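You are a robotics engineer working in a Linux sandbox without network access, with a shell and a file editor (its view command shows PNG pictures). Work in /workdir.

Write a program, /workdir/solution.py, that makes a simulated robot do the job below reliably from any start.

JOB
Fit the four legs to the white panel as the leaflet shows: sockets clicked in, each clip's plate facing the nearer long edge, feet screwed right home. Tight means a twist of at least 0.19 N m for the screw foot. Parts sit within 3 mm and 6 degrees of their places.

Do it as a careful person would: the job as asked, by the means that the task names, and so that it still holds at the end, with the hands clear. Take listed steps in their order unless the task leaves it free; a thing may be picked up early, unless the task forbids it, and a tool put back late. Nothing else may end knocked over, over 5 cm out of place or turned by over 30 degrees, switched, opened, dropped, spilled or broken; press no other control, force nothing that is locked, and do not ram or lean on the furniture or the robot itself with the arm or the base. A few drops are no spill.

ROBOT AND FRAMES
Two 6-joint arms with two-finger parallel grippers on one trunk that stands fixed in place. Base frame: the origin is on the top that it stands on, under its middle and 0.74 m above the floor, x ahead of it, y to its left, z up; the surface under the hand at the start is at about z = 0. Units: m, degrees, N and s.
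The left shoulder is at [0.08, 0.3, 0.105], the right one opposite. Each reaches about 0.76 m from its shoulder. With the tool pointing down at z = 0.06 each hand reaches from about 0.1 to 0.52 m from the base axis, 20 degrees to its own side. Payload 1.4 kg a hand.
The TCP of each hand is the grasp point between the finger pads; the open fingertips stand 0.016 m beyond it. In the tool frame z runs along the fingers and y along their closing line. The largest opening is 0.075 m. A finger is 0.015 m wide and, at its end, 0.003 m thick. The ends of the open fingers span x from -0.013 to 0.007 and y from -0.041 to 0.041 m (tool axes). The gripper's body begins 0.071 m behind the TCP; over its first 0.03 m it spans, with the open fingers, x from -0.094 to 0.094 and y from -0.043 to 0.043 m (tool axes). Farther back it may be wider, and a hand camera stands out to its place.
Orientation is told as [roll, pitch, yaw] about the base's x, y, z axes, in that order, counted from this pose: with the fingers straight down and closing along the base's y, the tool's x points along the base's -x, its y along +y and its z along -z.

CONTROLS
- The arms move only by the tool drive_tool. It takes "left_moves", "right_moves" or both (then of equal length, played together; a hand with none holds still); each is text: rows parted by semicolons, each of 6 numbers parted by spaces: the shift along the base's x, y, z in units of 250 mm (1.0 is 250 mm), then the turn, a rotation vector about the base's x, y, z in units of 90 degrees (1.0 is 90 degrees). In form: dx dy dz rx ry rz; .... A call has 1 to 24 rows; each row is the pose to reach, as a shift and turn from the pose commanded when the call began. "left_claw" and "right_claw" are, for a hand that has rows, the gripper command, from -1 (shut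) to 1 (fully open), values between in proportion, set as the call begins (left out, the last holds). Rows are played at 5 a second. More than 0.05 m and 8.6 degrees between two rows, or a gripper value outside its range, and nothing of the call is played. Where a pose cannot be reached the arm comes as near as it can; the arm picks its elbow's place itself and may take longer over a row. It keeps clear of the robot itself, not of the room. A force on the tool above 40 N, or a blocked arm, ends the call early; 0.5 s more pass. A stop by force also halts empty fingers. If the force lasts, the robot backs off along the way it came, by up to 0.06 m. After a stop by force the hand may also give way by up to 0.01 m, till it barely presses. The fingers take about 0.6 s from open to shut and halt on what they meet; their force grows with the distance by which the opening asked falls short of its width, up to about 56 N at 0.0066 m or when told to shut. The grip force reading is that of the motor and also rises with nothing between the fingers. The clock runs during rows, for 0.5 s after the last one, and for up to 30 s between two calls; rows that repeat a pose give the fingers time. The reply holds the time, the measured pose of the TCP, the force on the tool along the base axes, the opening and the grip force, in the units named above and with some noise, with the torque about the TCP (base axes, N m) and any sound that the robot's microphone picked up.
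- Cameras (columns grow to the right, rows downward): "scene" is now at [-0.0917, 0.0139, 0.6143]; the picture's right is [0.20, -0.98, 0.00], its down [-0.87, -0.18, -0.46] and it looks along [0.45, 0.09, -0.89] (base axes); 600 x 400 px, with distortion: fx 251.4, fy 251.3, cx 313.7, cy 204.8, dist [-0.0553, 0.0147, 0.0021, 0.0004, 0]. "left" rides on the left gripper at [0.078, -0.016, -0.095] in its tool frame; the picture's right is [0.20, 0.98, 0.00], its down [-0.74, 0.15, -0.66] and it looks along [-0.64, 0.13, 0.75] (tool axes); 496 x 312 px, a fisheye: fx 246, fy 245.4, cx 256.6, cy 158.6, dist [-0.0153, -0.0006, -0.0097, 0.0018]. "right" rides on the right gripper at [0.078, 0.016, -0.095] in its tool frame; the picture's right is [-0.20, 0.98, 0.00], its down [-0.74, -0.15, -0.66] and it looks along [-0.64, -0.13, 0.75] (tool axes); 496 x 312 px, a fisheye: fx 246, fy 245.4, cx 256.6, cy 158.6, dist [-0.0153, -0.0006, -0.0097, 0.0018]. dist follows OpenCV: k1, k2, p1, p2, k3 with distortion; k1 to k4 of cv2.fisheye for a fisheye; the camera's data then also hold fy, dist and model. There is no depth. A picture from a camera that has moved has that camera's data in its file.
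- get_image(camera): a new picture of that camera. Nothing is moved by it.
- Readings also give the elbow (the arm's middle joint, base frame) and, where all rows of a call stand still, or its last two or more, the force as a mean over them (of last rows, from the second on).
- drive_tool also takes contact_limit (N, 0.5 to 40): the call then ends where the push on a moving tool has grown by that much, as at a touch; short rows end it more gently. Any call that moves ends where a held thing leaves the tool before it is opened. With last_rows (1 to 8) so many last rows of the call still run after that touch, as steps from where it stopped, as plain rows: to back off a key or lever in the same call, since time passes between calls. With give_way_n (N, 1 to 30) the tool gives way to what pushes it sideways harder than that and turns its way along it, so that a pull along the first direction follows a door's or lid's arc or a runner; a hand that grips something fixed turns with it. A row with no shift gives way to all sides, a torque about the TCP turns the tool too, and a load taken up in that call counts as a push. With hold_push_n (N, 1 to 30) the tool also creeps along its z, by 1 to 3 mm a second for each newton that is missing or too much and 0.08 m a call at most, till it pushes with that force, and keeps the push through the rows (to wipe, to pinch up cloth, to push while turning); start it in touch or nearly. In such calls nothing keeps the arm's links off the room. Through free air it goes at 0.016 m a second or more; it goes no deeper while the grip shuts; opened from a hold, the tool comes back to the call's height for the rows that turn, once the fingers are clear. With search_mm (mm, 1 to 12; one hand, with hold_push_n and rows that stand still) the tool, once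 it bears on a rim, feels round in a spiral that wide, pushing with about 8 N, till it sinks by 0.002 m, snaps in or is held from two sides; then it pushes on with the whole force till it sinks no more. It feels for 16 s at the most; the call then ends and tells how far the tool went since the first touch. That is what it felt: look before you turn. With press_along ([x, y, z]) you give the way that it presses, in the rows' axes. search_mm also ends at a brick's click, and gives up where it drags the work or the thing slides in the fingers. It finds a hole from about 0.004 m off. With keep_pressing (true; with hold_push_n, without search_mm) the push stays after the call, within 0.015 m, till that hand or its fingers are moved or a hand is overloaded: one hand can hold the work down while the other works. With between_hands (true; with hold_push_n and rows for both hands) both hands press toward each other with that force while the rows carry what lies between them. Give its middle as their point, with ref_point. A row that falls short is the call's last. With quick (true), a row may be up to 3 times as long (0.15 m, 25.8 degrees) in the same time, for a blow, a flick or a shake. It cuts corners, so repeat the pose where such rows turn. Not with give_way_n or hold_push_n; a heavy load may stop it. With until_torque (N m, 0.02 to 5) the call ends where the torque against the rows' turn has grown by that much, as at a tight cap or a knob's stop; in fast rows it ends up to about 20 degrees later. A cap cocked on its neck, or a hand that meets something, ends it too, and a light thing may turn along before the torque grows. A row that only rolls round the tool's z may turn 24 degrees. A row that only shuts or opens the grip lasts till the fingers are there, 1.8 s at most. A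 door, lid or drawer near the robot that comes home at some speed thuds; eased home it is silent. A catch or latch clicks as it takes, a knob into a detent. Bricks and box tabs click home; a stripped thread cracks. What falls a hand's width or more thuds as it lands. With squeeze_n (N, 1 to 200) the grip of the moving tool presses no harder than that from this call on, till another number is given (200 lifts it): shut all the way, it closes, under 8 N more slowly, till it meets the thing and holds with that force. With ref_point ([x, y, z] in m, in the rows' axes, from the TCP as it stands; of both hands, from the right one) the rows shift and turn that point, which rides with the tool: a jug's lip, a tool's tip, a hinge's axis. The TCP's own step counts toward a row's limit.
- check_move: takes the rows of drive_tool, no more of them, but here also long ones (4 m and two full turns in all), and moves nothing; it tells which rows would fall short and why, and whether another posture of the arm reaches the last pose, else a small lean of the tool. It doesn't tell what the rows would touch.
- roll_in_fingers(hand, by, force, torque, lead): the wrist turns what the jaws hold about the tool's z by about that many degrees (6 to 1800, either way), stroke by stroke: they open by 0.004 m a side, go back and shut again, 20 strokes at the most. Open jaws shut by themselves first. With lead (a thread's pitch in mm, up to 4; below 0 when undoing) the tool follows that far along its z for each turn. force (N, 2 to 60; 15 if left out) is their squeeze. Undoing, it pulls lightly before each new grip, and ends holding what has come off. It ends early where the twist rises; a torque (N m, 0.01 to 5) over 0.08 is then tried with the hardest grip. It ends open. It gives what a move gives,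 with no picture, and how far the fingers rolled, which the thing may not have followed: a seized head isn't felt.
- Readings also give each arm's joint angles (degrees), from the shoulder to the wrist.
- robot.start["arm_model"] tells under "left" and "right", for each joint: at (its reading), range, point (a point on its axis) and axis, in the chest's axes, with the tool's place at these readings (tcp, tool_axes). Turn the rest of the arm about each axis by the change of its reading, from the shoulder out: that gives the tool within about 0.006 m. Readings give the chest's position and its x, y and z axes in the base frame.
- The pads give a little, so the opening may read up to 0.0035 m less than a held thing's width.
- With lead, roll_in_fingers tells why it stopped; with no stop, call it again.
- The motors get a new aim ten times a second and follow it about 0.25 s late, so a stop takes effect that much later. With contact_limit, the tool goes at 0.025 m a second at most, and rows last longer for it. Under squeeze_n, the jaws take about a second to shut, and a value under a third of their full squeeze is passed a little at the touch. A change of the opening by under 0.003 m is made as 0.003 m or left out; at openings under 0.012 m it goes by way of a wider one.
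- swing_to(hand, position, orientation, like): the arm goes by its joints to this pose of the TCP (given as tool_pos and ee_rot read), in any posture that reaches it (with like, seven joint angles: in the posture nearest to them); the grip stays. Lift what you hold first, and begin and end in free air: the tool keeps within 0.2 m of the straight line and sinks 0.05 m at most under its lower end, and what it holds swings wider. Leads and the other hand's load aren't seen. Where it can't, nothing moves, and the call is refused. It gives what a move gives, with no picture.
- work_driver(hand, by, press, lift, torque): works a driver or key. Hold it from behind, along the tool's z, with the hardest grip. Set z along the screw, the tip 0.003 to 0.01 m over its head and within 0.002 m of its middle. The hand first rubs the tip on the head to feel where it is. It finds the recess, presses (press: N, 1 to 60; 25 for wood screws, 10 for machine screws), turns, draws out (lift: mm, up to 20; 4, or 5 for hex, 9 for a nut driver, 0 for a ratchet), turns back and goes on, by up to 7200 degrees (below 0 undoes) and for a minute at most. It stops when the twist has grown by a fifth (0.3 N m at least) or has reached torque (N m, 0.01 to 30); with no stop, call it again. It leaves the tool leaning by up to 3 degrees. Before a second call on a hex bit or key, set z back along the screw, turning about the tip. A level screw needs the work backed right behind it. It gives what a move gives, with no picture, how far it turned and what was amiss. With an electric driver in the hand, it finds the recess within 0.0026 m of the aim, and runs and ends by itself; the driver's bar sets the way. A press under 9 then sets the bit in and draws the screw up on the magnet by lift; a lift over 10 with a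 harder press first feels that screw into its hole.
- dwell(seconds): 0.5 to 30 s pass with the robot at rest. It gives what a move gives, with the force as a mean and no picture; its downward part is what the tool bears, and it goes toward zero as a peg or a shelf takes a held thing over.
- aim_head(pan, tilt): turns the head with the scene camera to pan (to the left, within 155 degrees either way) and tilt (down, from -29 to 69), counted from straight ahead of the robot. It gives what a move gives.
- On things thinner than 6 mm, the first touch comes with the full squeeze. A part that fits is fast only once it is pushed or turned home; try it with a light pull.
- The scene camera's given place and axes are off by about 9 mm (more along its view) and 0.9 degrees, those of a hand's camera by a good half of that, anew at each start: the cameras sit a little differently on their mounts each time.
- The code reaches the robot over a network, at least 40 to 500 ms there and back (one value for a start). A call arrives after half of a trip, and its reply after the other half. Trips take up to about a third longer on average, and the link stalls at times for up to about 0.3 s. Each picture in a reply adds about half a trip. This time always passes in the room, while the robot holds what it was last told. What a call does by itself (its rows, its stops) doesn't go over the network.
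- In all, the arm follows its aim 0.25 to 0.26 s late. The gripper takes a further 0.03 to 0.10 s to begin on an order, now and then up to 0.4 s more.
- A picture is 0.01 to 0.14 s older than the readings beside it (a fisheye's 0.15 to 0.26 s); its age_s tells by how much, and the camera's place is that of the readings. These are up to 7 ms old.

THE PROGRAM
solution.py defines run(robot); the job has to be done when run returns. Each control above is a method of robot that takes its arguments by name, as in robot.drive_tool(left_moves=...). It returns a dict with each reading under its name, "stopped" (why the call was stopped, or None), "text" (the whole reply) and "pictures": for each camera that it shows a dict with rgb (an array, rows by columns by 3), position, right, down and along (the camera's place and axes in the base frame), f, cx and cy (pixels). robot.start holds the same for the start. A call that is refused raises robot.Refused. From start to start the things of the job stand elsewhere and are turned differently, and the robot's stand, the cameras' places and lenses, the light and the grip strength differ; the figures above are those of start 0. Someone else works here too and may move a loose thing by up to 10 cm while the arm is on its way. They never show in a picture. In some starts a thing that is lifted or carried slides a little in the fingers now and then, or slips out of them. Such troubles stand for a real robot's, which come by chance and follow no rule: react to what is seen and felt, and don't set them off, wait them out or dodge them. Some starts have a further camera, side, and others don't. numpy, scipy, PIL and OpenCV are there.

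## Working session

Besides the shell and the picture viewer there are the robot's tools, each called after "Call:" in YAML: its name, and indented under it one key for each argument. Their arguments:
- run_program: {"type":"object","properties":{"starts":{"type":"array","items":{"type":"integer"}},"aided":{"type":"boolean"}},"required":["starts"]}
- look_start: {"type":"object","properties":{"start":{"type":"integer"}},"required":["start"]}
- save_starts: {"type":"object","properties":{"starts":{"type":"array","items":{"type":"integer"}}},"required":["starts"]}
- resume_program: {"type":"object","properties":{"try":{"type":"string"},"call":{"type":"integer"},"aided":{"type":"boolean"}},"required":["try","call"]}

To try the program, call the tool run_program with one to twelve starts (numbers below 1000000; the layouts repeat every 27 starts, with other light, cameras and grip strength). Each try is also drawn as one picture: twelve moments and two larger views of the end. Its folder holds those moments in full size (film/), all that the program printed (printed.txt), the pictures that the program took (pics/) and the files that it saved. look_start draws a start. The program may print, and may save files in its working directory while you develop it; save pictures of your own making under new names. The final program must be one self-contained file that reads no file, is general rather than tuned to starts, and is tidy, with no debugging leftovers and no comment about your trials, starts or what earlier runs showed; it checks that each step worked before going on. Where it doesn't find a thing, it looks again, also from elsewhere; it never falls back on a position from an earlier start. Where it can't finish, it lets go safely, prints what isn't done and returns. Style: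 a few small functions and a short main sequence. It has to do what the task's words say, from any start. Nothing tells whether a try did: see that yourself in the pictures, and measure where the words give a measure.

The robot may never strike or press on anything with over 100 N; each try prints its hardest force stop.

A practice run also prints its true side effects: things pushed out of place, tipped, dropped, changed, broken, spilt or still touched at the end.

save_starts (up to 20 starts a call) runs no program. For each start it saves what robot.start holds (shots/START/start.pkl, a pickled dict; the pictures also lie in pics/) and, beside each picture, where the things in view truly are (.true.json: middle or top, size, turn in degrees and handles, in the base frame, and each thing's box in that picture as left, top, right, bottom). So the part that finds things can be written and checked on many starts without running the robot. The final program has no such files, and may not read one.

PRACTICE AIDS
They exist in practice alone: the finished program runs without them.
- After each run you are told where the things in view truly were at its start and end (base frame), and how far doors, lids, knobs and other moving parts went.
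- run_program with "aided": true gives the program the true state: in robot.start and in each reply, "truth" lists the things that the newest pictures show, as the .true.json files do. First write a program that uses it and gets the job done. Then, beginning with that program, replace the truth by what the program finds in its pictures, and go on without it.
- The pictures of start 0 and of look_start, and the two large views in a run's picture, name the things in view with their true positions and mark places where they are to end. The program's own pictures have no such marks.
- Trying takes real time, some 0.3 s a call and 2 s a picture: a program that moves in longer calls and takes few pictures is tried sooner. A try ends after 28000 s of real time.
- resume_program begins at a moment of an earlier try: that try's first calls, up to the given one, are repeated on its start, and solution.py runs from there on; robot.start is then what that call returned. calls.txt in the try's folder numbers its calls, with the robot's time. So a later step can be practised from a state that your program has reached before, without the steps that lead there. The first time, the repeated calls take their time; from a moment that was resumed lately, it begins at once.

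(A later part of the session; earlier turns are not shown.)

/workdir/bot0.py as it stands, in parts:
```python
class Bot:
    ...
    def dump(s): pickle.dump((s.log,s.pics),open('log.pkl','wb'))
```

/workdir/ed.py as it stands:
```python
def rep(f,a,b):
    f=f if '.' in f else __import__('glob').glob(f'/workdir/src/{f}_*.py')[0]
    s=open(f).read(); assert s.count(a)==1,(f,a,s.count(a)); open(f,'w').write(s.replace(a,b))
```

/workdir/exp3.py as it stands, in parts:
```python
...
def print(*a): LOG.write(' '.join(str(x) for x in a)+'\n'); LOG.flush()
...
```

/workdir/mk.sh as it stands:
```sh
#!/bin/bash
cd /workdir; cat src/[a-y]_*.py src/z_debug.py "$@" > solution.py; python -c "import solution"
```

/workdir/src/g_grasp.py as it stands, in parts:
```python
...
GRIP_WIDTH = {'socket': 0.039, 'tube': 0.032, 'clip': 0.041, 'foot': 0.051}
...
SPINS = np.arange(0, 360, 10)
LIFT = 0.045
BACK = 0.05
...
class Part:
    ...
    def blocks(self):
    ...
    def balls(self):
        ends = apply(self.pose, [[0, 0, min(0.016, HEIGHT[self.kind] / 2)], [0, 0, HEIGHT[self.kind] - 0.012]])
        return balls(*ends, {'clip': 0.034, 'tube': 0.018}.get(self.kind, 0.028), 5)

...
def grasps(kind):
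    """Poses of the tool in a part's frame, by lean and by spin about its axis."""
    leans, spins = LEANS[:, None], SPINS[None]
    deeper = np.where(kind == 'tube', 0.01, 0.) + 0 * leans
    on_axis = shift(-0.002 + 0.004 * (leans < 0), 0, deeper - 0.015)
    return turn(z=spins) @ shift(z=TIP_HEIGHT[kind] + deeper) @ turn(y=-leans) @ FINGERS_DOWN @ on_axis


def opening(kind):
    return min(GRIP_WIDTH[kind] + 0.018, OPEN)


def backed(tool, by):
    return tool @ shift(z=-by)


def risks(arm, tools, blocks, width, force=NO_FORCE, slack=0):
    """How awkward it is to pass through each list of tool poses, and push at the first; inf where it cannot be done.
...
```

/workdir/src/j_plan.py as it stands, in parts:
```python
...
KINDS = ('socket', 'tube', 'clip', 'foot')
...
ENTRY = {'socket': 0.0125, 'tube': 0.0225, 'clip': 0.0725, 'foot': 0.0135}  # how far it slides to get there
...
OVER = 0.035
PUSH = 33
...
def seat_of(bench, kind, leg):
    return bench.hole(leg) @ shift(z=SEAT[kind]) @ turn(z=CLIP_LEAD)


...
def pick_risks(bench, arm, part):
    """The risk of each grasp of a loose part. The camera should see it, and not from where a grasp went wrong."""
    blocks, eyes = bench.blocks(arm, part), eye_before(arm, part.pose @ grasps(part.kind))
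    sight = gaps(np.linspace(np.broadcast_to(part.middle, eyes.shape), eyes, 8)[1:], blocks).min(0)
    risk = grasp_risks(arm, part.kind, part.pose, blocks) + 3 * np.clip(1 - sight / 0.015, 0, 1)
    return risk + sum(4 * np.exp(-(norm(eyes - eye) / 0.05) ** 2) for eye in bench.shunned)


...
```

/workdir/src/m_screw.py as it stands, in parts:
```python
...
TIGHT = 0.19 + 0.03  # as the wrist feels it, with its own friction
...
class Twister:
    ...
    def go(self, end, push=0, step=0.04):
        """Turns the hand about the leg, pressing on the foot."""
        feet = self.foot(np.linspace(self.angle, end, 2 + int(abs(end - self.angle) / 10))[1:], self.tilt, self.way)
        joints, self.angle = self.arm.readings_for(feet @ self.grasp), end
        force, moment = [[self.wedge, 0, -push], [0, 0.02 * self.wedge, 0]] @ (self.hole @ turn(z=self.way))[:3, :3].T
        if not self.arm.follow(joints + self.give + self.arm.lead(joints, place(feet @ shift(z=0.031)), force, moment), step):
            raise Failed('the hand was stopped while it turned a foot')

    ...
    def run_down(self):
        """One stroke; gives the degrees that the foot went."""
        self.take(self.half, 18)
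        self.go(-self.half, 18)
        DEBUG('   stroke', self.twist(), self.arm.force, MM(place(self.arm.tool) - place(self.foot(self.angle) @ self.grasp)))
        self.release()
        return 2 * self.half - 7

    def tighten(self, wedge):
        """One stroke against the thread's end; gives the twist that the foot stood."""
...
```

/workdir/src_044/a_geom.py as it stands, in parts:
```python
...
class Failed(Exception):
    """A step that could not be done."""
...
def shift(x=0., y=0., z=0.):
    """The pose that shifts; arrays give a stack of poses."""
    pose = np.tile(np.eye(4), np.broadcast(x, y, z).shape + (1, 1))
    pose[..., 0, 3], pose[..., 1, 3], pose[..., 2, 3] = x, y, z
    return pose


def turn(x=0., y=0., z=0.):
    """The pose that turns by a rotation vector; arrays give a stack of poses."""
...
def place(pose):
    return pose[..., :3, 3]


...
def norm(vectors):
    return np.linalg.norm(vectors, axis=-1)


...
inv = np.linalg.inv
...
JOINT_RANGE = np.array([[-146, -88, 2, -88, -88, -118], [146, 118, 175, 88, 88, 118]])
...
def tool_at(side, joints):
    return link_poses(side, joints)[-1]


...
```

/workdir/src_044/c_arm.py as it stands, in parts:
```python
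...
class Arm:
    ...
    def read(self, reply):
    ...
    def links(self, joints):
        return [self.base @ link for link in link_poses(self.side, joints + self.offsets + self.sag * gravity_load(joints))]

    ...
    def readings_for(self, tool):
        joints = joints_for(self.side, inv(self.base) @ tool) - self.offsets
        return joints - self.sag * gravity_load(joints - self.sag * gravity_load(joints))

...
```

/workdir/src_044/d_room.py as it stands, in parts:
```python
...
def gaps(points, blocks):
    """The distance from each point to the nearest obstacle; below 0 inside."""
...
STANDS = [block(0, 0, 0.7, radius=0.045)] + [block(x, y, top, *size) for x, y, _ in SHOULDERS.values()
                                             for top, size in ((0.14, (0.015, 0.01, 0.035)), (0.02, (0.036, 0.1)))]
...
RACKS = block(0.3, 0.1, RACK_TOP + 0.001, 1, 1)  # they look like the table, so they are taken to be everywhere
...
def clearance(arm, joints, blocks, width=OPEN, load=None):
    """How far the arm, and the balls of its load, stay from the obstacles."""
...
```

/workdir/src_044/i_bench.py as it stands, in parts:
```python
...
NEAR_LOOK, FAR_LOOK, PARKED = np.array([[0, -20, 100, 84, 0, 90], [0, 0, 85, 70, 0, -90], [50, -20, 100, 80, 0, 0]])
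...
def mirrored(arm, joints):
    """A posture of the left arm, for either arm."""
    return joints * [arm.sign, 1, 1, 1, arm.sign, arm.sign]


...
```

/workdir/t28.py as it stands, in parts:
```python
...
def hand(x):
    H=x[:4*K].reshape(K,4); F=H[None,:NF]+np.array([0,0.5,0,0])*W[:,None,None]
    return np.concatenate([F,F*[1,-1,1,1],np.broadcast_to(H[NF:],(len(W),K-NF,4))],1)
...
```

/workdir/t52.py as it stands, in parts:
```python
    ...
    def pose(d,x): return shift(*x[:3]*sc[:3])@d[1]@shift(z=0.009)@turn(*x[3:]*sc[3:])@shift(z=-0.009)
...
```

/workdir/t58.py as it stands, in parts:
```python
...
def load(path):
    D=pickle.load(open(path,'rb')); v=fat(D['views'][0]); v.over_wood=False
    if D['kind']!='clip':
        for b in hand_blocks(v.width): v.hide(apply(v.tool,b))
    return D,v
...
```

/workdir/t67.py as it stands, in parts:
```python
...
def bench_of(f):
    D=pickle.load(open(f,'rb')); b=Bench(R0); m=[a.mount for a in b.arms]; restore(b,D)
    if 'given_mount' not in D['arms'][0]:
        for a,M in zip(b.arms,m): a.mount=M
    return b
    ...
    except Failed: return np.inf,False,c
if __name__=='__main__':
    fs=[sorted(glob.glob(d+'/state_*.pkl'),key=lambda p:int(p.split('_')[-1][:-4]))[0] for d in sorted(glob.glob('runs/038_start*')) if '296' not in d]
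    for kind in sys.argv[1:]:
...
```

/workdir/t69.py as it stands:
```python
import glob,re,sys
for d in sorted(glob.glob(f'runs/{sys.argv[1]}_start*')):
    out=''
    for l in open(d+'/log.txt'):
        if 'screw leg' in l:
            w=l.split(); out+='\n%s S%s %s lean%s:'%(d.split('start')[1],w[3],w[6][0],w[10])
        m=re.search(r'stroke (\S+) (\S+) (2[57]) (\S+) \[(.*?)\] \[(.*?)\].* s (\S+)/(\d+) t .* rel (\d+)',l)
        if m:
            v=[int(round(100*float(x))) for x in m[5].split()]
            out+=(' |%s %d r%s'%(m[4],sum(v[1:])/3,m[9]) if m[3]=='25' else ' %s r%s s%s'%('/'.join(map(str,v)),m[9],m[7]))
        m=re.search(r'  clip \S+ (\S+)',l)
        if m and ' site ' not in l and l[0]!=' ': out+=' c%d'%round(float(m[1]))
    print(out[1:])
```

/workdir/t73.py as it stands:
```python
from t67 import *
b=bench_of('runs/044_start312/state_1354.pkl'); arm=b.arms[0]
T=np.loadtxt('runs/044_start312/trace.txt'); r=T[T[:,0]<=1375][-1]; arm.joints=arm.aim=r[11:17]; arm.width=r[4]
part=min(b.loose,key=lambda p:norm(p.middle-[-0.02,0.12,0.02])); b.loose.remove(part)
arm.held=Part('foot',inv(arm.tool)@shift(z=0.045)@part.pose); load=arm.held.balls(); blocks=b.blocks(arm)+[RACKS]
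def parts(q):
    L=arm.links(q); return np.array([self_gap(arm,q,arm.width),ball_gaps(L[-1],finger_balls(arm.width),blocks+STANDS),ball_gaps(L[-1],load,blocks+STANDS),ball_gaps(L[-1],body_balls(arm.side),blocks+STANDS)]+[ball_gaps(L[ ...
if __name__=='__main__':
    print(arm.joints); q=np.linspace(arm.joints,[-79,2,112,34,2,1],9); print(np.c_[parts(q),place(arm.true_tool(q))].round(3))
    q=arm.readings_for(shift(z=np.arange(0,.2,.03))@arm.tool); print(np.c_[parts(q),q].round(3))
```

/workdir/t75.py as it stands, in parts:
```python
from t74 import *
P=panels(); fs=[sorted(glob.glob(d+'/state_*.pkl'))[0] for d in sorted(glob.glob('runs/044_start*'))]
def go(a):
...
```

```bash
cd /workdir; python t69.py 044 | cut -c1-260; grep " stroke 6 \| stroke 22" runs/046_start313/log.txt | head -0; cat runs/046_start313/printed.txt runs/045_start313/printed.txt | cut -c1-200
```

```text
300 S1 l lean20: |6 18 r306 24/22 r302 s-109 |6.5 22 r301 33/24 r301 s-116 c-7 c-2
300 S2 l lean15: |6 22 r312 25/19 r307 s-171 c-2
300 S3 l lean10: |6 23 r148 27/20 r146 s-132 c-1
300 S0 l lean20: |6 17 r151 26/19 r150 s-150 c-1
302 S2 l lean15: |6 26 r201 17/24 r201 s-104 |6.5 23 r201 23/23 r201 s-108 |7 31 r201 39/28 r200 s-114 c-13 c-5 c0
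302 S1 l lean15: |6 15 r356 22/21 r356 s-162 |6.5 19 r356 20/21 r356 s-174 |7 22 r356 23/24 r356 s172 |7.5 20 r355 24/28 r356 s150 c-56 c-55 c-55 c-54 c-31 c-10 c-1
302 S0 l lean25: |6 26 r314 29/25 r315 s-128 c-1
302 S3 l lean10: |6 15 r325 16/19 r321 s-158 |6.5 17 r319 21/17 r316 s-163 |7 21 r312 18/19 r311 s-174 |7.5 15 r312 22/22 r312 s166
302 S3 l lean10: |6 20 r312 20/17 r313 s162 |6.5 15 r312 33/34 r312 s155 c-88 c-56 c-26 c-7 c-1
303 S2 l lean15: |6 22 r335 25/27 r332 s20 c3
303 S1 l lean15: |6 21 r99 27/25 r99 s5 c-1
303 S0 l lean25: |6 21 r166 31/21 r162 s56 c-1
303 S3 l lean10: |6 24 r109 25/26 r108 s-131 c3 c2
305 S2 l lean15: |6 24 r20 20/21 r16 s-123 |6.5 24 r15 20/23 r16 s-127 |7 26 r15 25/20 r16 s-132 |7.5 31 r16 26/25 r16 s-138 c-16 c-13 c4 c-3
305 S0 l lean25: |6 22 r11 24/12 r6 s-122 |6.5 22 r6 30/23 r6 s-128 c-10 c-6 c-5 c-1
305 S1 l lean20: |6 26 r68 24/21 r68 s171 |6.5 21 r69 28/25 r68 s166 c-5 c-5 c-1
305 S3 l lean10: |6 18 r77 17/18 r74 s-105 |6.5 19 r72 18/22 r71 s-110 |7 21 r72 25/25 r72 s-119 c-17 c-8 c-1
306 S2 l lean10: |6 26 r57 18/23 r53 s-65 |6.5 20 r50 20/21 r48 s-68 |7 26 r48 23/41 r48 s-73 c-2
306 S1 l lean15: |6 16 r219 21/21 r215 s-169 |6.5 20 r212 30/20 r212 s-173 c12 c5 c1
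306 S0 l lean20: |6 24 r110 28/21 r109 s78 c-1
306 S3 l lean10: |6 15 r33 19/30 r30 s-94 c-2
307 S2 r lean10: |6 27 r84 25/26 r85 s-41 c-7 c-7 c-6 c-3
307 S0 r lean20: |6 19 r323 18/26 r320 s159 c-2
307 S1 l lean15: |6 28 r296 24/28 r295 s-10 c1
307 S3 l lean5: |6 19 r210 24/27 r207 s-151 c-3 c-2
308 S2 l lean15: |6 22 r314 23/26 r309 s161 c0
308 S1 l lean20: |6 21 r88 19/23 r85 s-132 |6.5 19 r85 28/19 r85 s-139 c-7 c-7 c0
308 S0 l lean25: |6 23 r43 26/16 r42 s86 c-1
308 S3 l lean10: |6 22 r277 19/22 r277 s-71 |6.5 24 r277 29/26 r276 s-75 c-4 c-3 c-1
310 S1 l lean20: |6 24 r339 26/15 r338 s-15 c2
310 S2 l lean15: |6 17 r150 22/31 r146 s-85 c0
310 S0 l lean20: |6 19 r308 23/21 r308 s-176 |6.5 21 r307 21/23 r307 s169 |7 19 r307 19/24 r308 s155 |7.5 18 r308 22/20 r309 s148
310 S0 l lean20: |6 16 r308 21/29 r308 s136 c-65 c-58 c-55 c-53 c-34 c-10 c0
310 S3 l lean10: |6 24 r333 26/21 r331 s-120 c-2
311 S2 l lean15: |6 18 r152 8/25 r148 s-5 |6.5 23 r142 25/16 r142 s-11 |7 23 r142 23/24 r142 s-23 |7.5 25 r142 22/28 r142 s-36 c-32 c-3
311 S1 l lean15: |6 22 r193 24/24 r193 s134 |6.5 23 r193 19/23 r192 s129 |7 25 r192 27/20 r193 s124 c-14 c-13 c0
311 S0 l lean25: |6 23 r129 22/20 r128 s-87 |6.5 20 r128 18/21 r128 s-113 |7 18 r127 21/28 r127 s-125 c-60 c-35 c-9 c-2
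311 S3 l lean10: |6 18 r140 16/19 r137 s-149 |6.5 20 r132 19/19 r132 s-153 |7 21 r132 28/25 r132 s-156 c-8 c-1
312 S2 l lean15: |6 21 r309 18/23 r306 s151 |6.5 24 r304 28/26 r305 s145 c-9 c-2
312 S0 l lean20: |6 24 r48 28/31 r48 s-97 c-4 c-4 c-3
313 S2 l lean10: |6 22 r203 19/17 r201 s-62 |6.5 21 r200 13/16 r196 s-75 |7 21 r197 20/16 r197 s-107 |7.5 22 r197 20/19 r197 s-134
313 S2 l lean10: |6 21 r197 19/18 r197 s-142 |6.5 22 r197 27/16 r197 s-174 c172 c148 c124 c122 c97 c94 c75
313 S2 l lean10: c75 c63 c61 c52 c21 c9 c9
313 S2 l lean10: c9 c4 c4 c0
313 S1 l lean15: |6 19 r269 21/20 r267 s83 |6.5 25 r267 26/26 r267 s78 c-3 c-1
313 S0 l lean25: |6 18 r258 17/20 r254 s-32 |6.5 27 r250 31/24 r251 s-37 c-5 c-5 c-6 c-1
313 S3 l lean10: |6 17 r71 17/31 r67 s-128 c-2
315 S2 l lean15: |6 22 r267 26/27 r263 s170 c0
315 S1 l lean20: |6 21 r34 24/18 r32 s143 |6.5 19 r29 27/20 r28 s129 c-17 c-18 c-14 c-10 c-1
315 S0 l lean25: |6 20 r349 20/17 r347 s-69 |6.5 20 r346 26/15 r346 s-74 c-9 c-8 c-1
315 S3 l lean10: |6 24 r245 19/15 r242 s-122 |6.5 22 r237 21/21 r237 s-127 |7 20 r237 26/24 r238 s-136 c-17 c-2
c 2/0 f 40/0 s -57/0 t -180/0 z 0.114 rel 220
37 6 [5, 0.2] twist 0.190 [ 7  8 13 20 17 19 16 18 25] F [ 4.1 -0.2 33.3] c -1/2 f 2/5 s -61/1 t 160/5 z 0.114 rel 202 | c -2/0 f 0/0 s -61/0 t 158/0 z 0.114 rel
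37 6 [7, 0.2] twist 0.221 [19 22 19 24 22 21 19 25 22] F [ 4.5 -0.6 33. ] c -7/1 f -38/5 s -66/1 t 126/5 z 0.115 rel 196 | c -8/0 f -41/0 s -66/0 t 123/0 z 0.114 r
37 6 [9, 0.2] twist 0.271 [21 21 21 29 28 22 32 25 28] F [ 6.5 -0.5 33.3] c -15/2 f -78/6 s -73/1 t 85/6 z 0.115 rel 197 | c -15/0 f -81/0 s -74/0 t 82/0 z 0.114 r
37 6 [11, 0.2] twist 0.273 [15 23 24 30 23 23 26 34 29] F [ 7.1 -0.7 33.9] c -23/3 f -118/7 s -80/2 t 46/7 z 0.115 rel 196 | c -23/0 f -121/0 s -81/0 t 43/0 z 0.114 
37 6 [13, 0.2] twist 0.263 [14 24 27 26 28 26 29 28 22] F [ 8.3 -0.7 33.6] c -32/3 f -158/7 s -87/2 t 5/7 z 0.115 rel 197 | c -31/0 f -161/0 s -88/0 t 2/0 z 0.114 r
37 6 [7, 0.6] twist 0.249 [13 22 23 22 26 21 33 20 28] F [ 3.5 -0.4 33.4] c -44/2 f 161/6 s -94/1 t -36/6 z 0.115 rel 197 | c -43/0 f 159/0 s -95/0 t -38/0 z 0.114 
37 6 [7, 1.0] twist 0.215 [13 25 17 21 25 17 18 20 28] F [ 2.5 -0.5 31.1] c -53/1 f 121/5 s -99/0 t -76/5 z 0.114 rel 197 | c -52/0 f 119/0 s -100/0 t -78/0 z 0.114
noise 1 [0.5379 0.3621 0.2147 0.02   0.013  0.02  ]
noise 4 [0.4743 0.5449 0.406  0.0136 0.0218 0.0206]
c 2/0 f 38/0 s -57/0 t 179/0 z 0.114 rel 219
25 0 twist 0.086 [ 3  6 11  7 10  6 11  8  7] F 21.7 c 1/0 f 2/0 s -58/0 t 146/0 z 0.114 rel 216
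33 0 twist 0.103 [14  4  5  9  8 13  8  9 20] F 26.4 c -0/0 f -33/0 s -60/0 t 113/0 z 0.114 rel 214
40 0 twist 0.129 [13 13 15 14 11 12 14  8 16] F 33.5 c -2/0 f -69/0 s -61/0 t 81/0 z 0.114 rel 210
25 6 twist 0.161 [11 10 16 17 17 14 19 17 13] F 21.7 c -6/0 f -104/0 s -65/0 t 50/0 z 0.114 rel 206
33 4 twist 0.145 [ 4 18 13 15  8 13 17 15 21] F 28.6 c -9/0 f -141/0 s -67/0 t 14/0 z 0.114 rel 205
33 5 twist 0.179 [11 17 15 19 18 18 18 19 19] F 29.3 c -13/0 f -176/0 s -71/0 t -20/0 z 0.114 rel 204
33 6 twist 0.206 [13 22 22 19 19 25 23 19 17] F 28.8 c -19/0 f 148/0 s -76/0 t -53/0 z 0.114 rel 201
39 4 twist 0.177 [ 3 17 18 16 25 17 16 14 19] F 35.8 c -21/0 f 112/0 s -78/0 t -88/0 z 0.114 rel 200
39 5 twist 0.181 [14 15 18 17 15 22 16 17 22] F 36.0 c -25/0 f 76/0 s -82/0 t -125/0 z 0.114 rel 201
39 6 twist 0.189 [12 19 22 16 19 21 17 16 21] F 35.6 c -32/0 f 39/0 s -86/0 t -157/0 z 0.114 rel 196
45 5 FAILED the hand was stopped while it turned a foot [] c -32/0 f 40/2 s -86/0 t -157/2 z 0.115 rel 197
CRASH AttributeError("'NoneType' object has no attribute 'pose'")
```

```bash
cd /workdir; python - <<'EOF'
from ed import rep
rep('m','''TIGHT = 0.19 + 0.03  # as the wrist feels it, with its own friction
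AMPLY_TIGHT = 0.25
''','''TIGHT = 0.19 + 0.03  # as the wrist feels it, with its own friction
WAYS = 0, -30, 30, -60, 60, -90, 90  # to wedge a tube, counted from the clip's plate
''')
rep('m','''WAYS = 0, -30, 30, -60, 60, -90, 90


def screw''','def screw')
rep('m','abs(way) / 60','abs(way) / 30')
rep('m','force=[11, 0, -36]','force=[9.5, 0, -36]')
rep('m','self.go(self.angle, 28, 0.01)','self.go(self.angle, PUSH, 0.01)')
rep('m','def tighten(self, wedge):','def tighten(self, enough):')
rep('m','self.wedging_way, wedge)','self.wedging_way, 9.5)')
rep('m','/ 6 > AMPLY_TIGHT','/ 6 > enough')
rep('m',"'   tighten', wedge,","'   tighten', enough,")
rep('m','''    arm, twists = hand.arm, [0]
''','''    arm = hand.arm
''')
rep('m','''    for wedge in 9, 10.5, 12, 13.5:
        if bench.thread_left[leg] is not None and twists[-1] < AMPLY_TIGHT:
            while bench.thread_left[leg] > 0:
                bench.thread_left[leg] -= hand.run_down()
            twists.append(hand.tighten(wedge))
            bench.thread_left[leg] = 200 * (twists[-1] < 0.1)
    if twists[1:] and max(twists) < TIGHT:
        raise Failed('a foot does not come tight')
    bench.thread_left[leg] = None
''','''    for margin in 0.03, 0.02, 0.01, 0:
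        if bench.thread_left[leg] is not None:
            while bench.thread_left[leg] > 0:
                bench.thread_left[leg] -= hand.run_down()
            twist = hand.tighten(TIGHT + margin)
            bench.thread_left[leg] = None if twist > TIGHT + margin else 200 * (twist < 0.1)
    if bench.thread_left[leg] is not None:
        raise Failed('a foot does not come tight')
''')
rep('j','CLIP_LEAD = 5','CLIP_LEAD = 7')
EOF
./mk.sh; python t74.py | cut -c1-100; python t73.py
```

```text
 0 [0.344 0.156]   0.0 | l60 r1.7 w0 L10 room 6 gap 67 | l60 r2.8 w30 L5 room 4 gap 21
 1 [0.264 0.18 ]   0.0 | l60 r1.2 w0 L5 room 9 gap 65 | l60 r3.9 w60 L5 room 6 gap 10
 2 [0.332 0.096]   0.0 | l60 r1.5 w0 L10 room 9 gap 71 | l60 r1.5 w0 L0 room 6 gap 37
 3 [0.328 0.252]   0.0 | l60 r1.6 w0 L5 room 5 gap 38 | l60 r2.3 w0 L0 room 2 gap 19
 4 [0.28  0.212]   0.0 | l60 r1.2 w0 L5 room 10 gap 63 | l60 r2.5 w0 L-5 room 3 gap 5
 5 [0.284 0.084]   0.0 | r60 r1.2 w0 L5 room 10 gap 54 | l60 r1.8 w0 L0 room 4 gap 24
 6 [0.356 0.136]   0.0 | l60 r1.7 w0 L10 room 7 gap 85 | l60 r2.1 w0 L5 room 4 gap 24
 7 [0.34  0.236]   0.0 | l60 r1.6 w0 L5 room 5 gap 46 | l60 r2.4 w0 L0 room 2 gap 23
 8 [0.336 0.152]   0.0 | l60 r1.5 w0 L10 room 8 gap 78 | l60 r1.7 w0 L0 room 4 gap 25
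 9 [0.332 0.148]   0.0 | l60 r1.5 w0 L10 room 9 gap 75 | l60 r1.9 w0 L0 room 3 gap 21
10 [0.292 0.1  ]   0.0 | l60 r1.3 w0 L10 room 11 gap 39 | l60 r1.4 w0 L0 room 6 gap 20
11 [0.336 0.144]   0.0 | l60 r1.7 w0 L10 room 6 gap 73 | l60 r2.7 w30 L5 room 4 gap 23
12 [0.336 0.244]   0.0 | l60 r1.8 w0 L5 room 4 gap 39 | l60 r2.8 w-30 L5 room 4 gap 18
13 [0.336 0.26 ]   0.0 | l60 r1.5 w0 L5 room 6 gap 37 | l60 r1.9 w0 L0 room 3 gap 25
14 [0.336 0.144]   0.0 | l60 r1.4 w0 L5 room 8 gap 98 | l60 r1.6 w0 L0 room 5 gap 26
15 [0.26  0.204]   0.0 | l60 r1.3 w0 L5 room 7 gap 53 | l60 r6.7 w-90 L5 room 14 gap 12
16 [0.34  0.156]   0.0 | l60 r1.3 w0 L5 room 9 gap 99 | l60 r1.4 w0 L0 room 6 gap 27
17 [0.324 0.104]   0.0 | r60 r1.4 w0 L10 room 10 gap 69 | l60 r1.9 w0 L0 room 4 gap 29
18 [0.332 0.204]   0.0 | l60 r1.4 w0 L5 room 7 gap 62 | l60 r2.1 w0 L0 room 3 gap 18
19 [0.308 0.236]   0.0 | l60 r1.6 w0 L5 room 6 gap 35 | l60 r3.3 w-30 L0 room 4 gap 16
20 [0.336 0.148]   0.0 | l60 r1.5 w0 L10 room 8 gap 80 | l60 r1.7 w0 L0 room 4 gap 25
21 [0.288 0.224]   0.0 | l60 r1.4 w0 L5 room 8 gap 40 | l60 r3.4 w-30 L0 room 3 gap 8
22 [0.328 0.248]   0.0 | l60 r1.3 w0 L5 room 8 gap 41 | l60 r1.6 w0 L0 room 5 gap 21
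23 [0.328 0.148]   0.0 | l60 r1.6 w0 L10 room 6 gap 70 | l60 r2.8 w30 L5 room 4 gap 19
24 [0.316 0.084]   0.0 | r60 r1.5 w0 L10 room 8 gap 71 | l60 r2.2 w0 L5 room 2 gap 17
25 [0.34 0.14]   0.0 | l60 r1.5 w0 L10 room 9 gap 81 | l60 r1.8 w0 L0 room 4 gap 27
26 [0.352 0.156]   0.0 | l60 r1.4 w0 L10 room 9 gap 83 | l60 r1.5 w0 L0 room 6 gap 31
[-121.7258  -35.5293  137.4194   50.918   -12.6548  -29.2284]
[[ 0.015  0.027  0.007  0.037  0.115  0.112  0.051 -0.023  0.129  0.089]
 [-0.009  0.006  0.012  0.014  0.125  0.09   0.024 -0.018  0.106  0.094]
 [-0.032 -0.01   0.003 -0.01   0.133  0.067 -0.006 -0.009  0.081  0.098]
 [-0.045 -0.026 -0.022 -0.036  0.14   0.044 -0.036  0.003  0.056  0.1  ]
 [-0.037 -0.043 -0.04  -0.049  0.146  0.023 -0.063  0.02   0.031  0.101]
 [-0.033 -0.054 -0.031 -0.047  0.15   0.006 -0.052  0.04   0.007  0.1  ]
 [-0.009 -0.032 -0.002 -0.027  0.152 -0.    -0.024  0.065 -0.016  0.098]
 [ 0.019  0.     0.012 -0.002  0.152  0.008  0.004  0.095 -0.037  0.094]
 [ 0.052  0.038  0.007  0.033  0.151  0.028  0.036  0.128 -0.056  0.089]]
[[   0.015    0.027    0.007    0.037    0.115    0.112    0.051 -121.866  -35.519  137.409   50.898  -12.705  -29.278]
 [   0.016    0.027    0.037    0.038    0.115    0.112    0.051 -121.748  -35.013  130.38    57.402  -12.654  -29.169]
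 [   0.018    0.027    0.052    0.038    0.117    0.112    0.051 -121.63   -33.759  122.953   63.563  -12.603  -29.059]
 [   0.021    0.027    0.052    0.038    0.12     0.112    0.051 -121.511  -31.864  115.072   69.544  -12.552  -28.949]
 [   0.026    0.027    0.052    0.038    0.123    0.112    0.051 -121.392  -29.377  106.643   75.487  -12.5    -28.839]
 [   0.031    0.027    0.052    0.038    0.127    0.113    0.051 -121.273  -26.292   97.513   81.54   -12.448  -28.728]
 [   0.037    0.027    0.052    0.038    0.132    0.113    0.051 -121.153  -22.536   87.429   87.884  -12.396  -28.617]]
```

```bash
cd /workdir; python - <<'EOF'
from ed import rep
rep('d','''    return (nearest - hand[:, 3]).min(-1)
''','''    wrist_out = place(inv(links[0]) @ links[3])[..., 0] - 0.01  # over the shoulder's axis the arm would spin round
    return np.minimum((nearest - hand[:, 3]).min(-1), wrist_out)
''')
EOF
./mk.sh; cat > t76.py <<'EOF'
from t67 import *
import time
def problems(a):
    f,seed=a; b=bench_of(f); rng=np.random.default_rng(seed); out=[]
    kind=KINDS[seed%4]
    for k in KINDS[:KINDS.index(kind)]:
        for leg in range(4): b.legs[leg][k]=Part(k,seat_of(b,k,leg))
        b.loose=[p for p in b.loose if p.kind!=k]
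    parts=[p for p in b.loose if p.kind==kind]
    if kind!='clip':
        for _ in range(40):
            c=np.array([rng.uniform(-.06,.1),rng.uniform(.07,.2)*rng.choice([-1,1]),0])
            if gaps(c+[0,0,.015],b.blocks(b.arms[0])[:len(b.fixed)]+[e for q in b.parts() for e in q.blocks()]+STANDS).min()>0.0149 and gaps(c+[0,0,.04],STANDS)>0.03:
                parts.append(Part(kind,shift(*c))); b.loose.append(parts[-1])
                if len(parts)>=6: break
    for i,p in enumerate(parts):
        for arm in b.arms:
            r=pick_risks(b,arm,p).ravel()
            if r.min()>30: continue
            k=rng.choice(np.nonzero(r<r.min()+2)[0]); tool=(p.pose@grasps(kind)).reshape(-1,4,4)[k]
            out.append((i>=4,arm.side,mirrored(arm,PARKED),arm.readings_for(backed(tool,BACK)),b.blocks(arm)+[RACKS],None,opening(kind),f))
            held=Part(kind,inv(tool)@p.pose); blocks=b.blocks(arm,p)
            for t,h in (seat_of(b,kind,rng.integers(4)),ENTRY[kind]+OVER),(shift(.13,rng.uniform(-.1,.1)),LIFT):
                tools=t@turn(z=SPINS[:1] if kind=='clip' else SPINS)@inv(held.pose)
                rr=risks(arm,[tools,shift(z=h)@tools],blocks,opening(kind),slack=2)
                if rr.min()<30: out.append((i>=4,arm.side,arm.readings_for(shift(z=LIFT)@tool),arm.readings_for(shift(z=h)@tools[rr.argmin()]),blocks+[RACKS],held.balls(),GRIP_WIDTH[kind],f))
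    return out
if __name__=='__main__':
    fs=[sorted(glob.glob(d+'/state_*.pkl'),key=lambda p:int(p.split('_')[-1][:-4]))[0] for d in sorted(glob.glob('runs/044_start*'))]
    P=sum(Pool(2).map(problems,[(f,4*i+s) for i,f in enumerate(fs) for s in range(4)]),[])
    import t73
    P.append((True,'left',t73.arm.joints,np.array([-79.,2,112,34,2,1]),t73.blocks,t73.load,0.051,'runs/044_start312/state_1354.pkl'))
    pickle.dump(P,open('ways.pkl','wb')); print(len(P),sum(p[0] for p in P))
EOF
time python t76.py
cat > t77.py <<'EOF'
from t67 import *
import time
P=pickle.load(open('ways.pkl','rb')); B={}
def one(a):
    name,p=a; hard,side,start,goal,blocks,load,width,f=p
    if f not in B: B[f]=bench_of(f)
    arm=B[f].arms[side=='right']; arm.joints=start; arm.width=width; t=time.time()
    try: w=globals()[name](arm,goal,blocks,load); L=(abs(np.diff(np.vstack([start,w]),axis=0))@[2,2,2,1,1,.5]).sum()/(abs(goal-start)@[2,2,2,1,1,.5])
    except Failed: w=[]; L=np.nan
    return hard,len(w),L,time.time()-t
exec(open('pw.py').read())
if __name__=='__main__':
    for name in sys.argv[1:]:
        R=np.array(Pool(2).map(one,[(name,p) for p in P],chunksize=4))
        for h in 0,1:
            r=R[R[:,0]==h]; print(name,'hard' if h else 'easy',len(r),'failed',np.isnan(r[:,2]).sum(),'vias',np.bincount(r[:,1].astype(int)),'len %.2f %.2f'%(np.nanmean(r[:,2]),np.nanmax(r[:,2])),'time %.2f %.1f'%(r[:,3].mean(),r[:,3].max()))
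        print(np.nonzero(np.isnan(R[:,2]))[0])
EOF
cat > pw.py <<'EOF'
def tree(arm, goal, blocks, load=None):
    ends, random = np.array([arm.joints, goal]), np.random.default_rng(0)
    room, tips = clearance(arm, ends, blocks, arm.width, load), place(tool_at(arm.side, ends))

    def free(starts, stops):
        steps = np.linspace(starts, stops, 17)
        wanted = (room - 0.002 + 0.2 * norm(place(tool_at(arm.side, steps))[..., None, :] - tips)).min(-1)
        return (clearance(arm, steps, blocks, arm.width, load) >= wanted.clip(None, 0.025)).all(0)

    def grown(ways, count):
        ways = ways[random.integers(len(ways), size=count)]
        lifts = random.normal([0, -8, 10, -15, 0, 0], [12, 12, 15, 20, 15, 20], (count, 6)) * random.uniform(0, 1.5, (count, 1))
        stops = np.clip(ways[:, -1] + lifts, *(JOINT_RANGE + [[4], [-4]]))
        stops = np.where(free(ways[:, -1], stops)[:, None], stops, ways[:, -1])
        return np.concatenate([ways, stops[:, None]], 1)

    out, back = ends[:, None, None]
    for depth in range(8):
        ways = np.concatenate([out, back[:, ::-1]], 1)
        ways = ways[np.argsort((abs(np.diff(ways, axis=1)) @ [2, 2, 2, 1, 1, 0.5]).sum(1))]
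        for group in np.array_split(ways, len(ways) // 25 + 1):
            joined = free(group[:, depth], group[:, depth + 1])
            if joined.any():
                return group[joined.argmax(), 1:]
        out, back = grown(out, 60+30*depth), grown(back, 60+30*depth)
    raise Failed('no free way for the %s arm' % arm.side)
EOF
time python t77.py plan_way tree
```

```text
880 313
plan_way easy 567 failed 6 vias [  6 228 316  17] len 1.07 2.06 time 0.10 3.6
plan_way hard 313 failed 114 vias [114  62  93  42   2] len 1.21 2.76 time 1.46 4.0
[ 12  13  14  16  17  38  69  70  71  72  93  94  95 117 118 132 142 143 160 161 166 167 190 213 214 215 217 218 232 236 250 251 279 280 281 283 294 295 300 302 324 325 353 354 356 357 372 373 374
 383 402 403 404 415 430 431 433 444 445 446 447 448 449 468 469 472 473 474 506 519 520 521 523 536 537 538 540 542 543 590 591 592 594 595 611 616 617 618 619 644 646 665 666 667 668 669 670 671
 672 689 691 705 706 713 740 741 742 743 797 816 817 818 819 820 842 867 875 876 878 879]
tree easy 567 failed 0 vias [  0 228   0 326   0  11   0   1   0   0   0   1] len 1.14 3.04 time 0.10 1.3
tree hard 313 failed 58 vias [ 58  62   0 116   0  21   0  32   0  10   0   5   0   3   0   6] len 1.42 7.63 time 0.71 2.9
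[ 12  13  14  69  72  94  95 118 143 161 215 218 251 279 280 281 353 354 356 357 403 404 430 431 447 448 449 468 469 472 473 474 519 520 521 536 537 538 590 591 592 595 617 618 619 665 666 667 672
 691 741 742 743 818 819 820 875 876]
real	0m14.495s
user	0m27.748s
sys	0m0.475s

real	6m40.963s
user	12m58.898s
sys	0m2.638s
```

```bash
cd /workdir; cat > t78.py <<'EOF'
from t77 import *
for i in [12,13,14,69,72,94,95,118,143,161,215,218,251,279,280,353,356,403,430,447,468,472,519,536,590,595,617,665,672,691,741,818,875]:
    hard,side,start,goal,blocks,load,width,f=P[i]
    if f not in B: B[f]=bench_of(f)
    arm=B[f].arms[side=='right']
    print(i,side[0],load is not None,start.round(),goal.round(),place(tool_at(side,np.array([start,goal]))).round(2).ravel(),clearance(arm,np.array([start,goal]),blocks,width,load).round(3))
EOF
python t78.py
```

```text
12 l False [ 50. -20. 100.  80.   0.   0.] [-122.   49.   58.   78.  -33.   84.] [ 0.19  0.45  0.21 -0.08 -0.15  0.08] [0.072 0.03 ]
13 l True [-119.   47.   59.   75.  -33.   88.] [-43.  22.  99.  62. -33.  88.] [-0.05 -0.16  0.08  0.4   0.15  0.08] [0.006 0.014]
14 l True [-119.   47.   59.   75.  -33.   88.] [-44.   8. 120.  65.  36. -74.] [-0.05 -0.16  0.08  0.14  0.04  0.09] [0.006 0.006]
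69 r True [133. -36. 143.  41.  25.  35.] [ 87. -39. 143.  45.  27.  40.] [-0.05 -0.11  0.09  0.12 -0.11  0.09] [0.006 0.006]
72 l True [-131.  -18.  138.   62.  -28.   86.] [-56.  22.  98.  70.  31. -77.] [ 0.04  0.1   0.08  0.14 -0.03  0.09] [0.006 0.006]
94 r False [-50. -20. 100.  80.  -0.  -0.] [124.  32.  85.  59.  35. -97.] [ 0.19 -0.45  0.21 -0.07  0.13  0.09] [0.072 0.008]
95 r True [ 120.   32.   84.   58.   35. -102.] [ 38.  18. 104.  65. -35.  78.] [-0.04  0.14  0.09  0.22 -0.01  0.09] [0.006 0.014]
118 l True [-125.  -48.  143.   33.  -27.  -20.] [-80. -10. 126.   8.   0.   1.] [-0.02  0.08  0.14  0.13 -0.09  0.14] [0.012 0.016]
143 l True [-121.  -33.  137.   47.  -15.  -26.] [-73.  11. 100.  49.  25.  54.] [-0.03  0.11  0.09  0.13 -0.07  0.09] [0.003 0.006]
161 r True [140.   3. 123.  84.   9. -15.] [ 43.  -9. 133.  56. -30.  96.] [-0.   -0.2   0.09  0.14 -0.06  0.08] [0.006 0.006]
215 r False [-50. -20. 100.  80.  -0.  -0.] [118.  43.  60.  83.  25. -78.] [ 0.19 -0.45  0.21 -0.04  0.12  0.1 ] [0.072 0.001]
218 l True [-132.  -40.  146.   29.  -21.  -23.] [-80. -10. 131.  11.   2.   0.] [-0.07  0.09  0.1   0.12 -0.06  0.1 ] [0.006 0.006]
251 l True [-126.  -47.  143.   34.  -29.  -26.] [-86. -29. 138.  20. -21. -19.] [-0.02  0.08  0.14  0.13  0.    0.14] [0.016 0.005]
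279 l False [ 50. -20. 100.  80.   0.   0.] [-126.   42.   68.   74.  -35.   80.] [ 0.19  0.45  0.21 -0.08 -0.13  0.09] [0.072 0.018]
280 l True [-122.   40.   69.   71.  -35.   85.] [-75.  -1. 102.  74. -35.  97.] [-0.06 -0.14  0.1   0.26  0.05  0.2 ] [0.006 0.023]
353 l False [ 50. -20. 100.  80.   0.   0.] [-128.   48.   62.   81.  -35.   64.] [ 0.19  0.45  0.21 -0.1  -0.1   0.08] [0.072 0.011]
356 r True [131. -34. 139.  42.  24.  37.] [60.  6. 86. 50. -3. -4.] [-0.05 -0.1   0.1   0.26  0.06  0.21] [0.006 0.023]
403 r False [-50. -20. 100.  80.  -0.  -0.] [126.  32.  77.  64.  39. -97.] [ 0.19 -0.45  0.21 -0.09  0.14  0.14] [0.072 0.019]
430 l False [ 50. -20. 100.  80.   0.   0.] [-123.   32.   83.   58.  -35.   96.] [ 0.19  0.45  0.21 -0.06 -0.14  0.1 ] [0.072 0.007]
447 r False [-50. -20. 100.  80.  -0.  -0.] [123.  39.  73.  72.  35. -76.] [ 0.19 -0.45  0.21 -0.05  0.12  0.09] [0.072 0.005]
468 r True [130. -43. 142.  29.  32.  25.] [ 46.   8. 100.  13.  -1.  -0.] [-0.04 -0.07  0.15  0.4   0.05  0.19] [0.003 0.033]
472 l True [-133.  -31.  123.   79.    7.   36.] [-77.  18.  79.  72.   1.   2.] [-0.03  0.2   0.14  0.14 -0.05  0.14] [0.016 0.016]
519 l False [ 50. -20. 100.  80.   0.   0.] [-142.    3.  115.   70.  -19.   67.] [ 0.19  0.45  0.21 -0.07  0.08  0.09] [0.072 0.018]
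536 l False [ 50. -20. 100.  80.   0.   0.] [-128.   41.   64.   82.  -44.   79.] [ 0.19  0.45  0.21 -0.08 -0.12  0.14] [0.072 0.012]
590 l False [ 50. -20. 100.  80.   0.   0.] [-121.   38.   73.   68.  -28.   93.] [ 0.19  0.45  0.21 -0.06 -0.14  0.08] [0.072 0.022]
595 r True [137. -15. 127.  67.   3. -65.] [72. 32. 72. 75. -6. 59.] [-0.04 -0.14  0.09  0.13  0.09  0.09] [0.006 0.006]
617 l True [-138.   -7.  112.   83.  -10.   55.] [-66.  22.  79.  75.  17. -93.] [-0.03  0.13  0.14  0.13 -0.09  0.14] [0.005 0.016]
665 l False [ 50. -20. 100.  80.   0.   0.] [-120.   39.   68.   76.  -23.   79.] [ 0.19  0.45  0.21 -0.06 -0.11  0.09] [0.072 0.004]
672 l True [-123.  -10.  124.   73.   -3.   26.] [-67.  24.  86.  72.  11. -67.] [-0.    0.16  0.09  0.13 -0.05  0.09] [0.003 0.006]
691 r True [124. -39. 135.  43.  22.  26.] [ 79.  -3. 113.  24.  -3.  -1.] [-0.03 -0.09  0.14  0.13  0.09  0.14] [0.005 0.016]
741 l True [-126.  -29.  133.   57.   13.   46.] [-84.  18.  90.  65. -20. -80.] [-0.06  0.15  0.09  0.12 -0.07  0.09] [ 0.006 -0.006]
818 l True [-131.  -34.  142.   46.  -30.  -45.] [-55.  -1. 117.  68.  41.  96.] [-0.03  0.11  0.08  0.14  0.05  0.09] [ 0.006 -0.006]
875 l False [ 50. -20. 100.  80.   0.   0.] [-121.   39.   74.   60.  -38.  101.] [ 0.19  0.45  0.21 -0.06 -0.17  0.09] [0.072 0.029]
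```

```bash
cd /workdir; cat > pw.py <<'EOF'
def make(mean, sd, power, count, depths=8):
  def tree(arm, goal, blocks, load=None):
    ends, random = np.array([arm.joints, goal]), np.random.default_rng(0)
    room, tips = clearance(arm, ends, blocks, arm.width, load), place(tool_at(arm.side, ends))

    def free(starts, stops):
        steps = np.linspace(starts, stops, 17)
        wanted = (room - 0.002 + 0.2 * norm(place(tool_at(arm.side, steps))[..., None, :] - tips)).min(-1)
        return (clearance(arm, steps, blocks, arm.width, load) >= wanted.clip(None, 0.025)).all(0)

    def grown(ways):
        ways = ways[random.integers(len(ways), size=count)]
        raised = random.normal(ways[:, -1] * [1, 0, 0, 0, 0, 1] + mean, sd)
        stops = ways[:, -1] + (np.clip(raised, *(JOINT_RANGE + [[4], [-4]])) - ways[:, -1]) * random.random((count, 1)) ** power
        grown=np.concatenate([ways, stops[:, None]], 1); ok=free(ways[:, -1], stops)
        if not ok.any(): return np.concatenate([ways, ways[:, -1:]], 1)
        return grown[np.resize(np.nonzero(ok)[0], count)]

    out, back = ends[:, None, None]
    for depth in range(depths):
        ways = np.concatenate([out, back[:, ::-1]], 1)
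        ways = ways[np.argsort((abs(np.diff(ways, axis=1)) @ [2, 2, 2, 1, 1, 0.5]).sum(1))]
        for group in np.array_split(ways, len(ways) // 25 + 1):
            joined = free(group[:, depth], group[:, depth + 1])
            if joined.any():
                return group[joined.argmax(), 1:]
        out, back = grown(out), grown(back)
    raise Failed('no free way for the %s arm' % arm.side)
  return tree
A=make([0,-30,90,30,0,0],[20,20,30,40,25,40],2,150)
C=make([0,-30,80,10,0,0],[20,15,25,40,20,30],2,150)
EOF
python - <<'EOF'
s=open('t77.py').read()
s=s.replace("P=pickle.load(open('ways.pkl','rb')); B={}","P=pickle.load(open('ways.pkl','rb')); B={}\nif __name__=='__main__': P=[p for i,p in enumerate(P) if p[0] or i%3==0 or i in (38,132,190,383,415,433,506,713,797,842,867)]")
open('t77.py','w').write(s)
EOF
time python t77.py A C
```

```text
A easy 191 failed 0 vias [  0  87   0 100   0   4] len 1.08 5.22 time 0.15 0.7
A hard 313 failed 57 vias [ 57  62   0 124   0  35   0   8   0  14   0   7   0   6] len 1.42 5.92 time 0.81 2.9
[  4   5   6   8  34  36  51  52  91  92 118 121 127 151 152 153 193 194 196 227 228 229 244 245 252 254 255 256 268 273 274 295 297 302 303 304 306 330 331 332 334 351 352 353 376 377 378 394 422
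 423 466 467 468 482 499 500 502]
C easy 191 failed 1 vias [  1  87   0 101   0   1   0   1] len 1.08 3.35 time 0.16 2.6
C hard 313 failed 79 vias [ 79  62   0 103   0  28   0   9   0  13   0   9   0   7   0   3] len 1.44 7.47 time 1.03 3.2
[  4   5   6   7  34  36  37  50  51  52  76  86  92 116 118 120 121 127 131 151 152 153 154 160 180 181 193 194 196 197 206 227 228 229 244 245 247 253 254 255 256 268 269 271 272 273 274 288 294
 295 297 302 303 304 306 308 330 331 332 334 335 351 352 353 376 377 378 383 399 421 422 423 436 466 467 468 482 499 500 503]
real	5m23.251s
user	10m5.611s
sys	0m11.556s
```

```bash
cd /workdir; cat >> pw.py <<'EOF'
def hubbed(f):
    def g(arm, goal, blocks, load=None):
        try: return f(arm,goal,blocks,load)
        except Failed:
            hub=mirrored(arm,PARKED); a=f(arm,hub,blocks,load); arm.joints=hub
            return np.vstack([a,f(arm,goal,blocks,load)])
    return g
H=hubbed(make([0,-30,90,30,0,0],[20,20,30,40,25,40],2,150,5))
D=make([0,-35,110,50,0,0],[30,20,25,35,25,60],1.5,200)
E=make([0,-40,120,60,0,0],[30,15,20,30,20,60],1.5,200)
EOF
python - <<'EOF'
s=open('t77.py').read()
a=s.index("if __name__=='__main__': P=[p"); b=s.index('\n',a)
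s=s[:a]+"""def behind(p): 
    q=np.array([p[2],p[3]]); y=place(tool_at(p[1],q))[:,1]; sg=1 if p[1]=='left' else -1
    return ((q[:,0]*sg<-105)&(y*sg>0.03)).any()
if __name__=='__main__': P=[p for i,p in enumerate(P) if p[0] and behind(p) or i in (38,132,190,383,415,433,506,713,797,842,867)]"""+s[b:]
open('t77.py','w').write(s)
EOF
time python t77.py A H D E
```

```text
A easy 4 failed 0 vias [0 0 0 1 0 3] len 2.83 5.22 time 0.59 0.7
A hard 111 failed 20 vias [20  1  0 23  0 33  0  7  0 14  0  7  0  6] len 1.94 5.92 time 1.15 2.8
[  1   6   8  23  24  31  33  50  57  61  64  73  75  77  85  89  98 109 110 113]
H easy 4 failed 0 vias [0 0 0 1 0 3] len 2.83 5.22 time 0.57 0.7
H hard 111 failed 8 vias [ 8  1  0 23  3 33 12  7  2 14  5  0  3] len 2.18 7.07 time 1.26 3.3
[  6  28  50  51  88  89 108 109]
D easy 4 failed 0 vias [0 0 0 4] len 2.43 3.94 time 0.39 0.4
D hard 111 failed 1 vias [ 1  1  0 62  0 37  0 10] len 1.65 5.78 time 0.61 3.2
[110]
E easy 4 failed 0 vias [0 0 0 4] len 2.20 3.55 time 0.36 0.4
E hard 111 failed 2 vias [ 2  1  0 72  0 32  0  4] len 1.55 3.26 time 0.58 3.2
[106 110]
real	3m26.382s
user	6m32.156s
sys	0m7.738s
```

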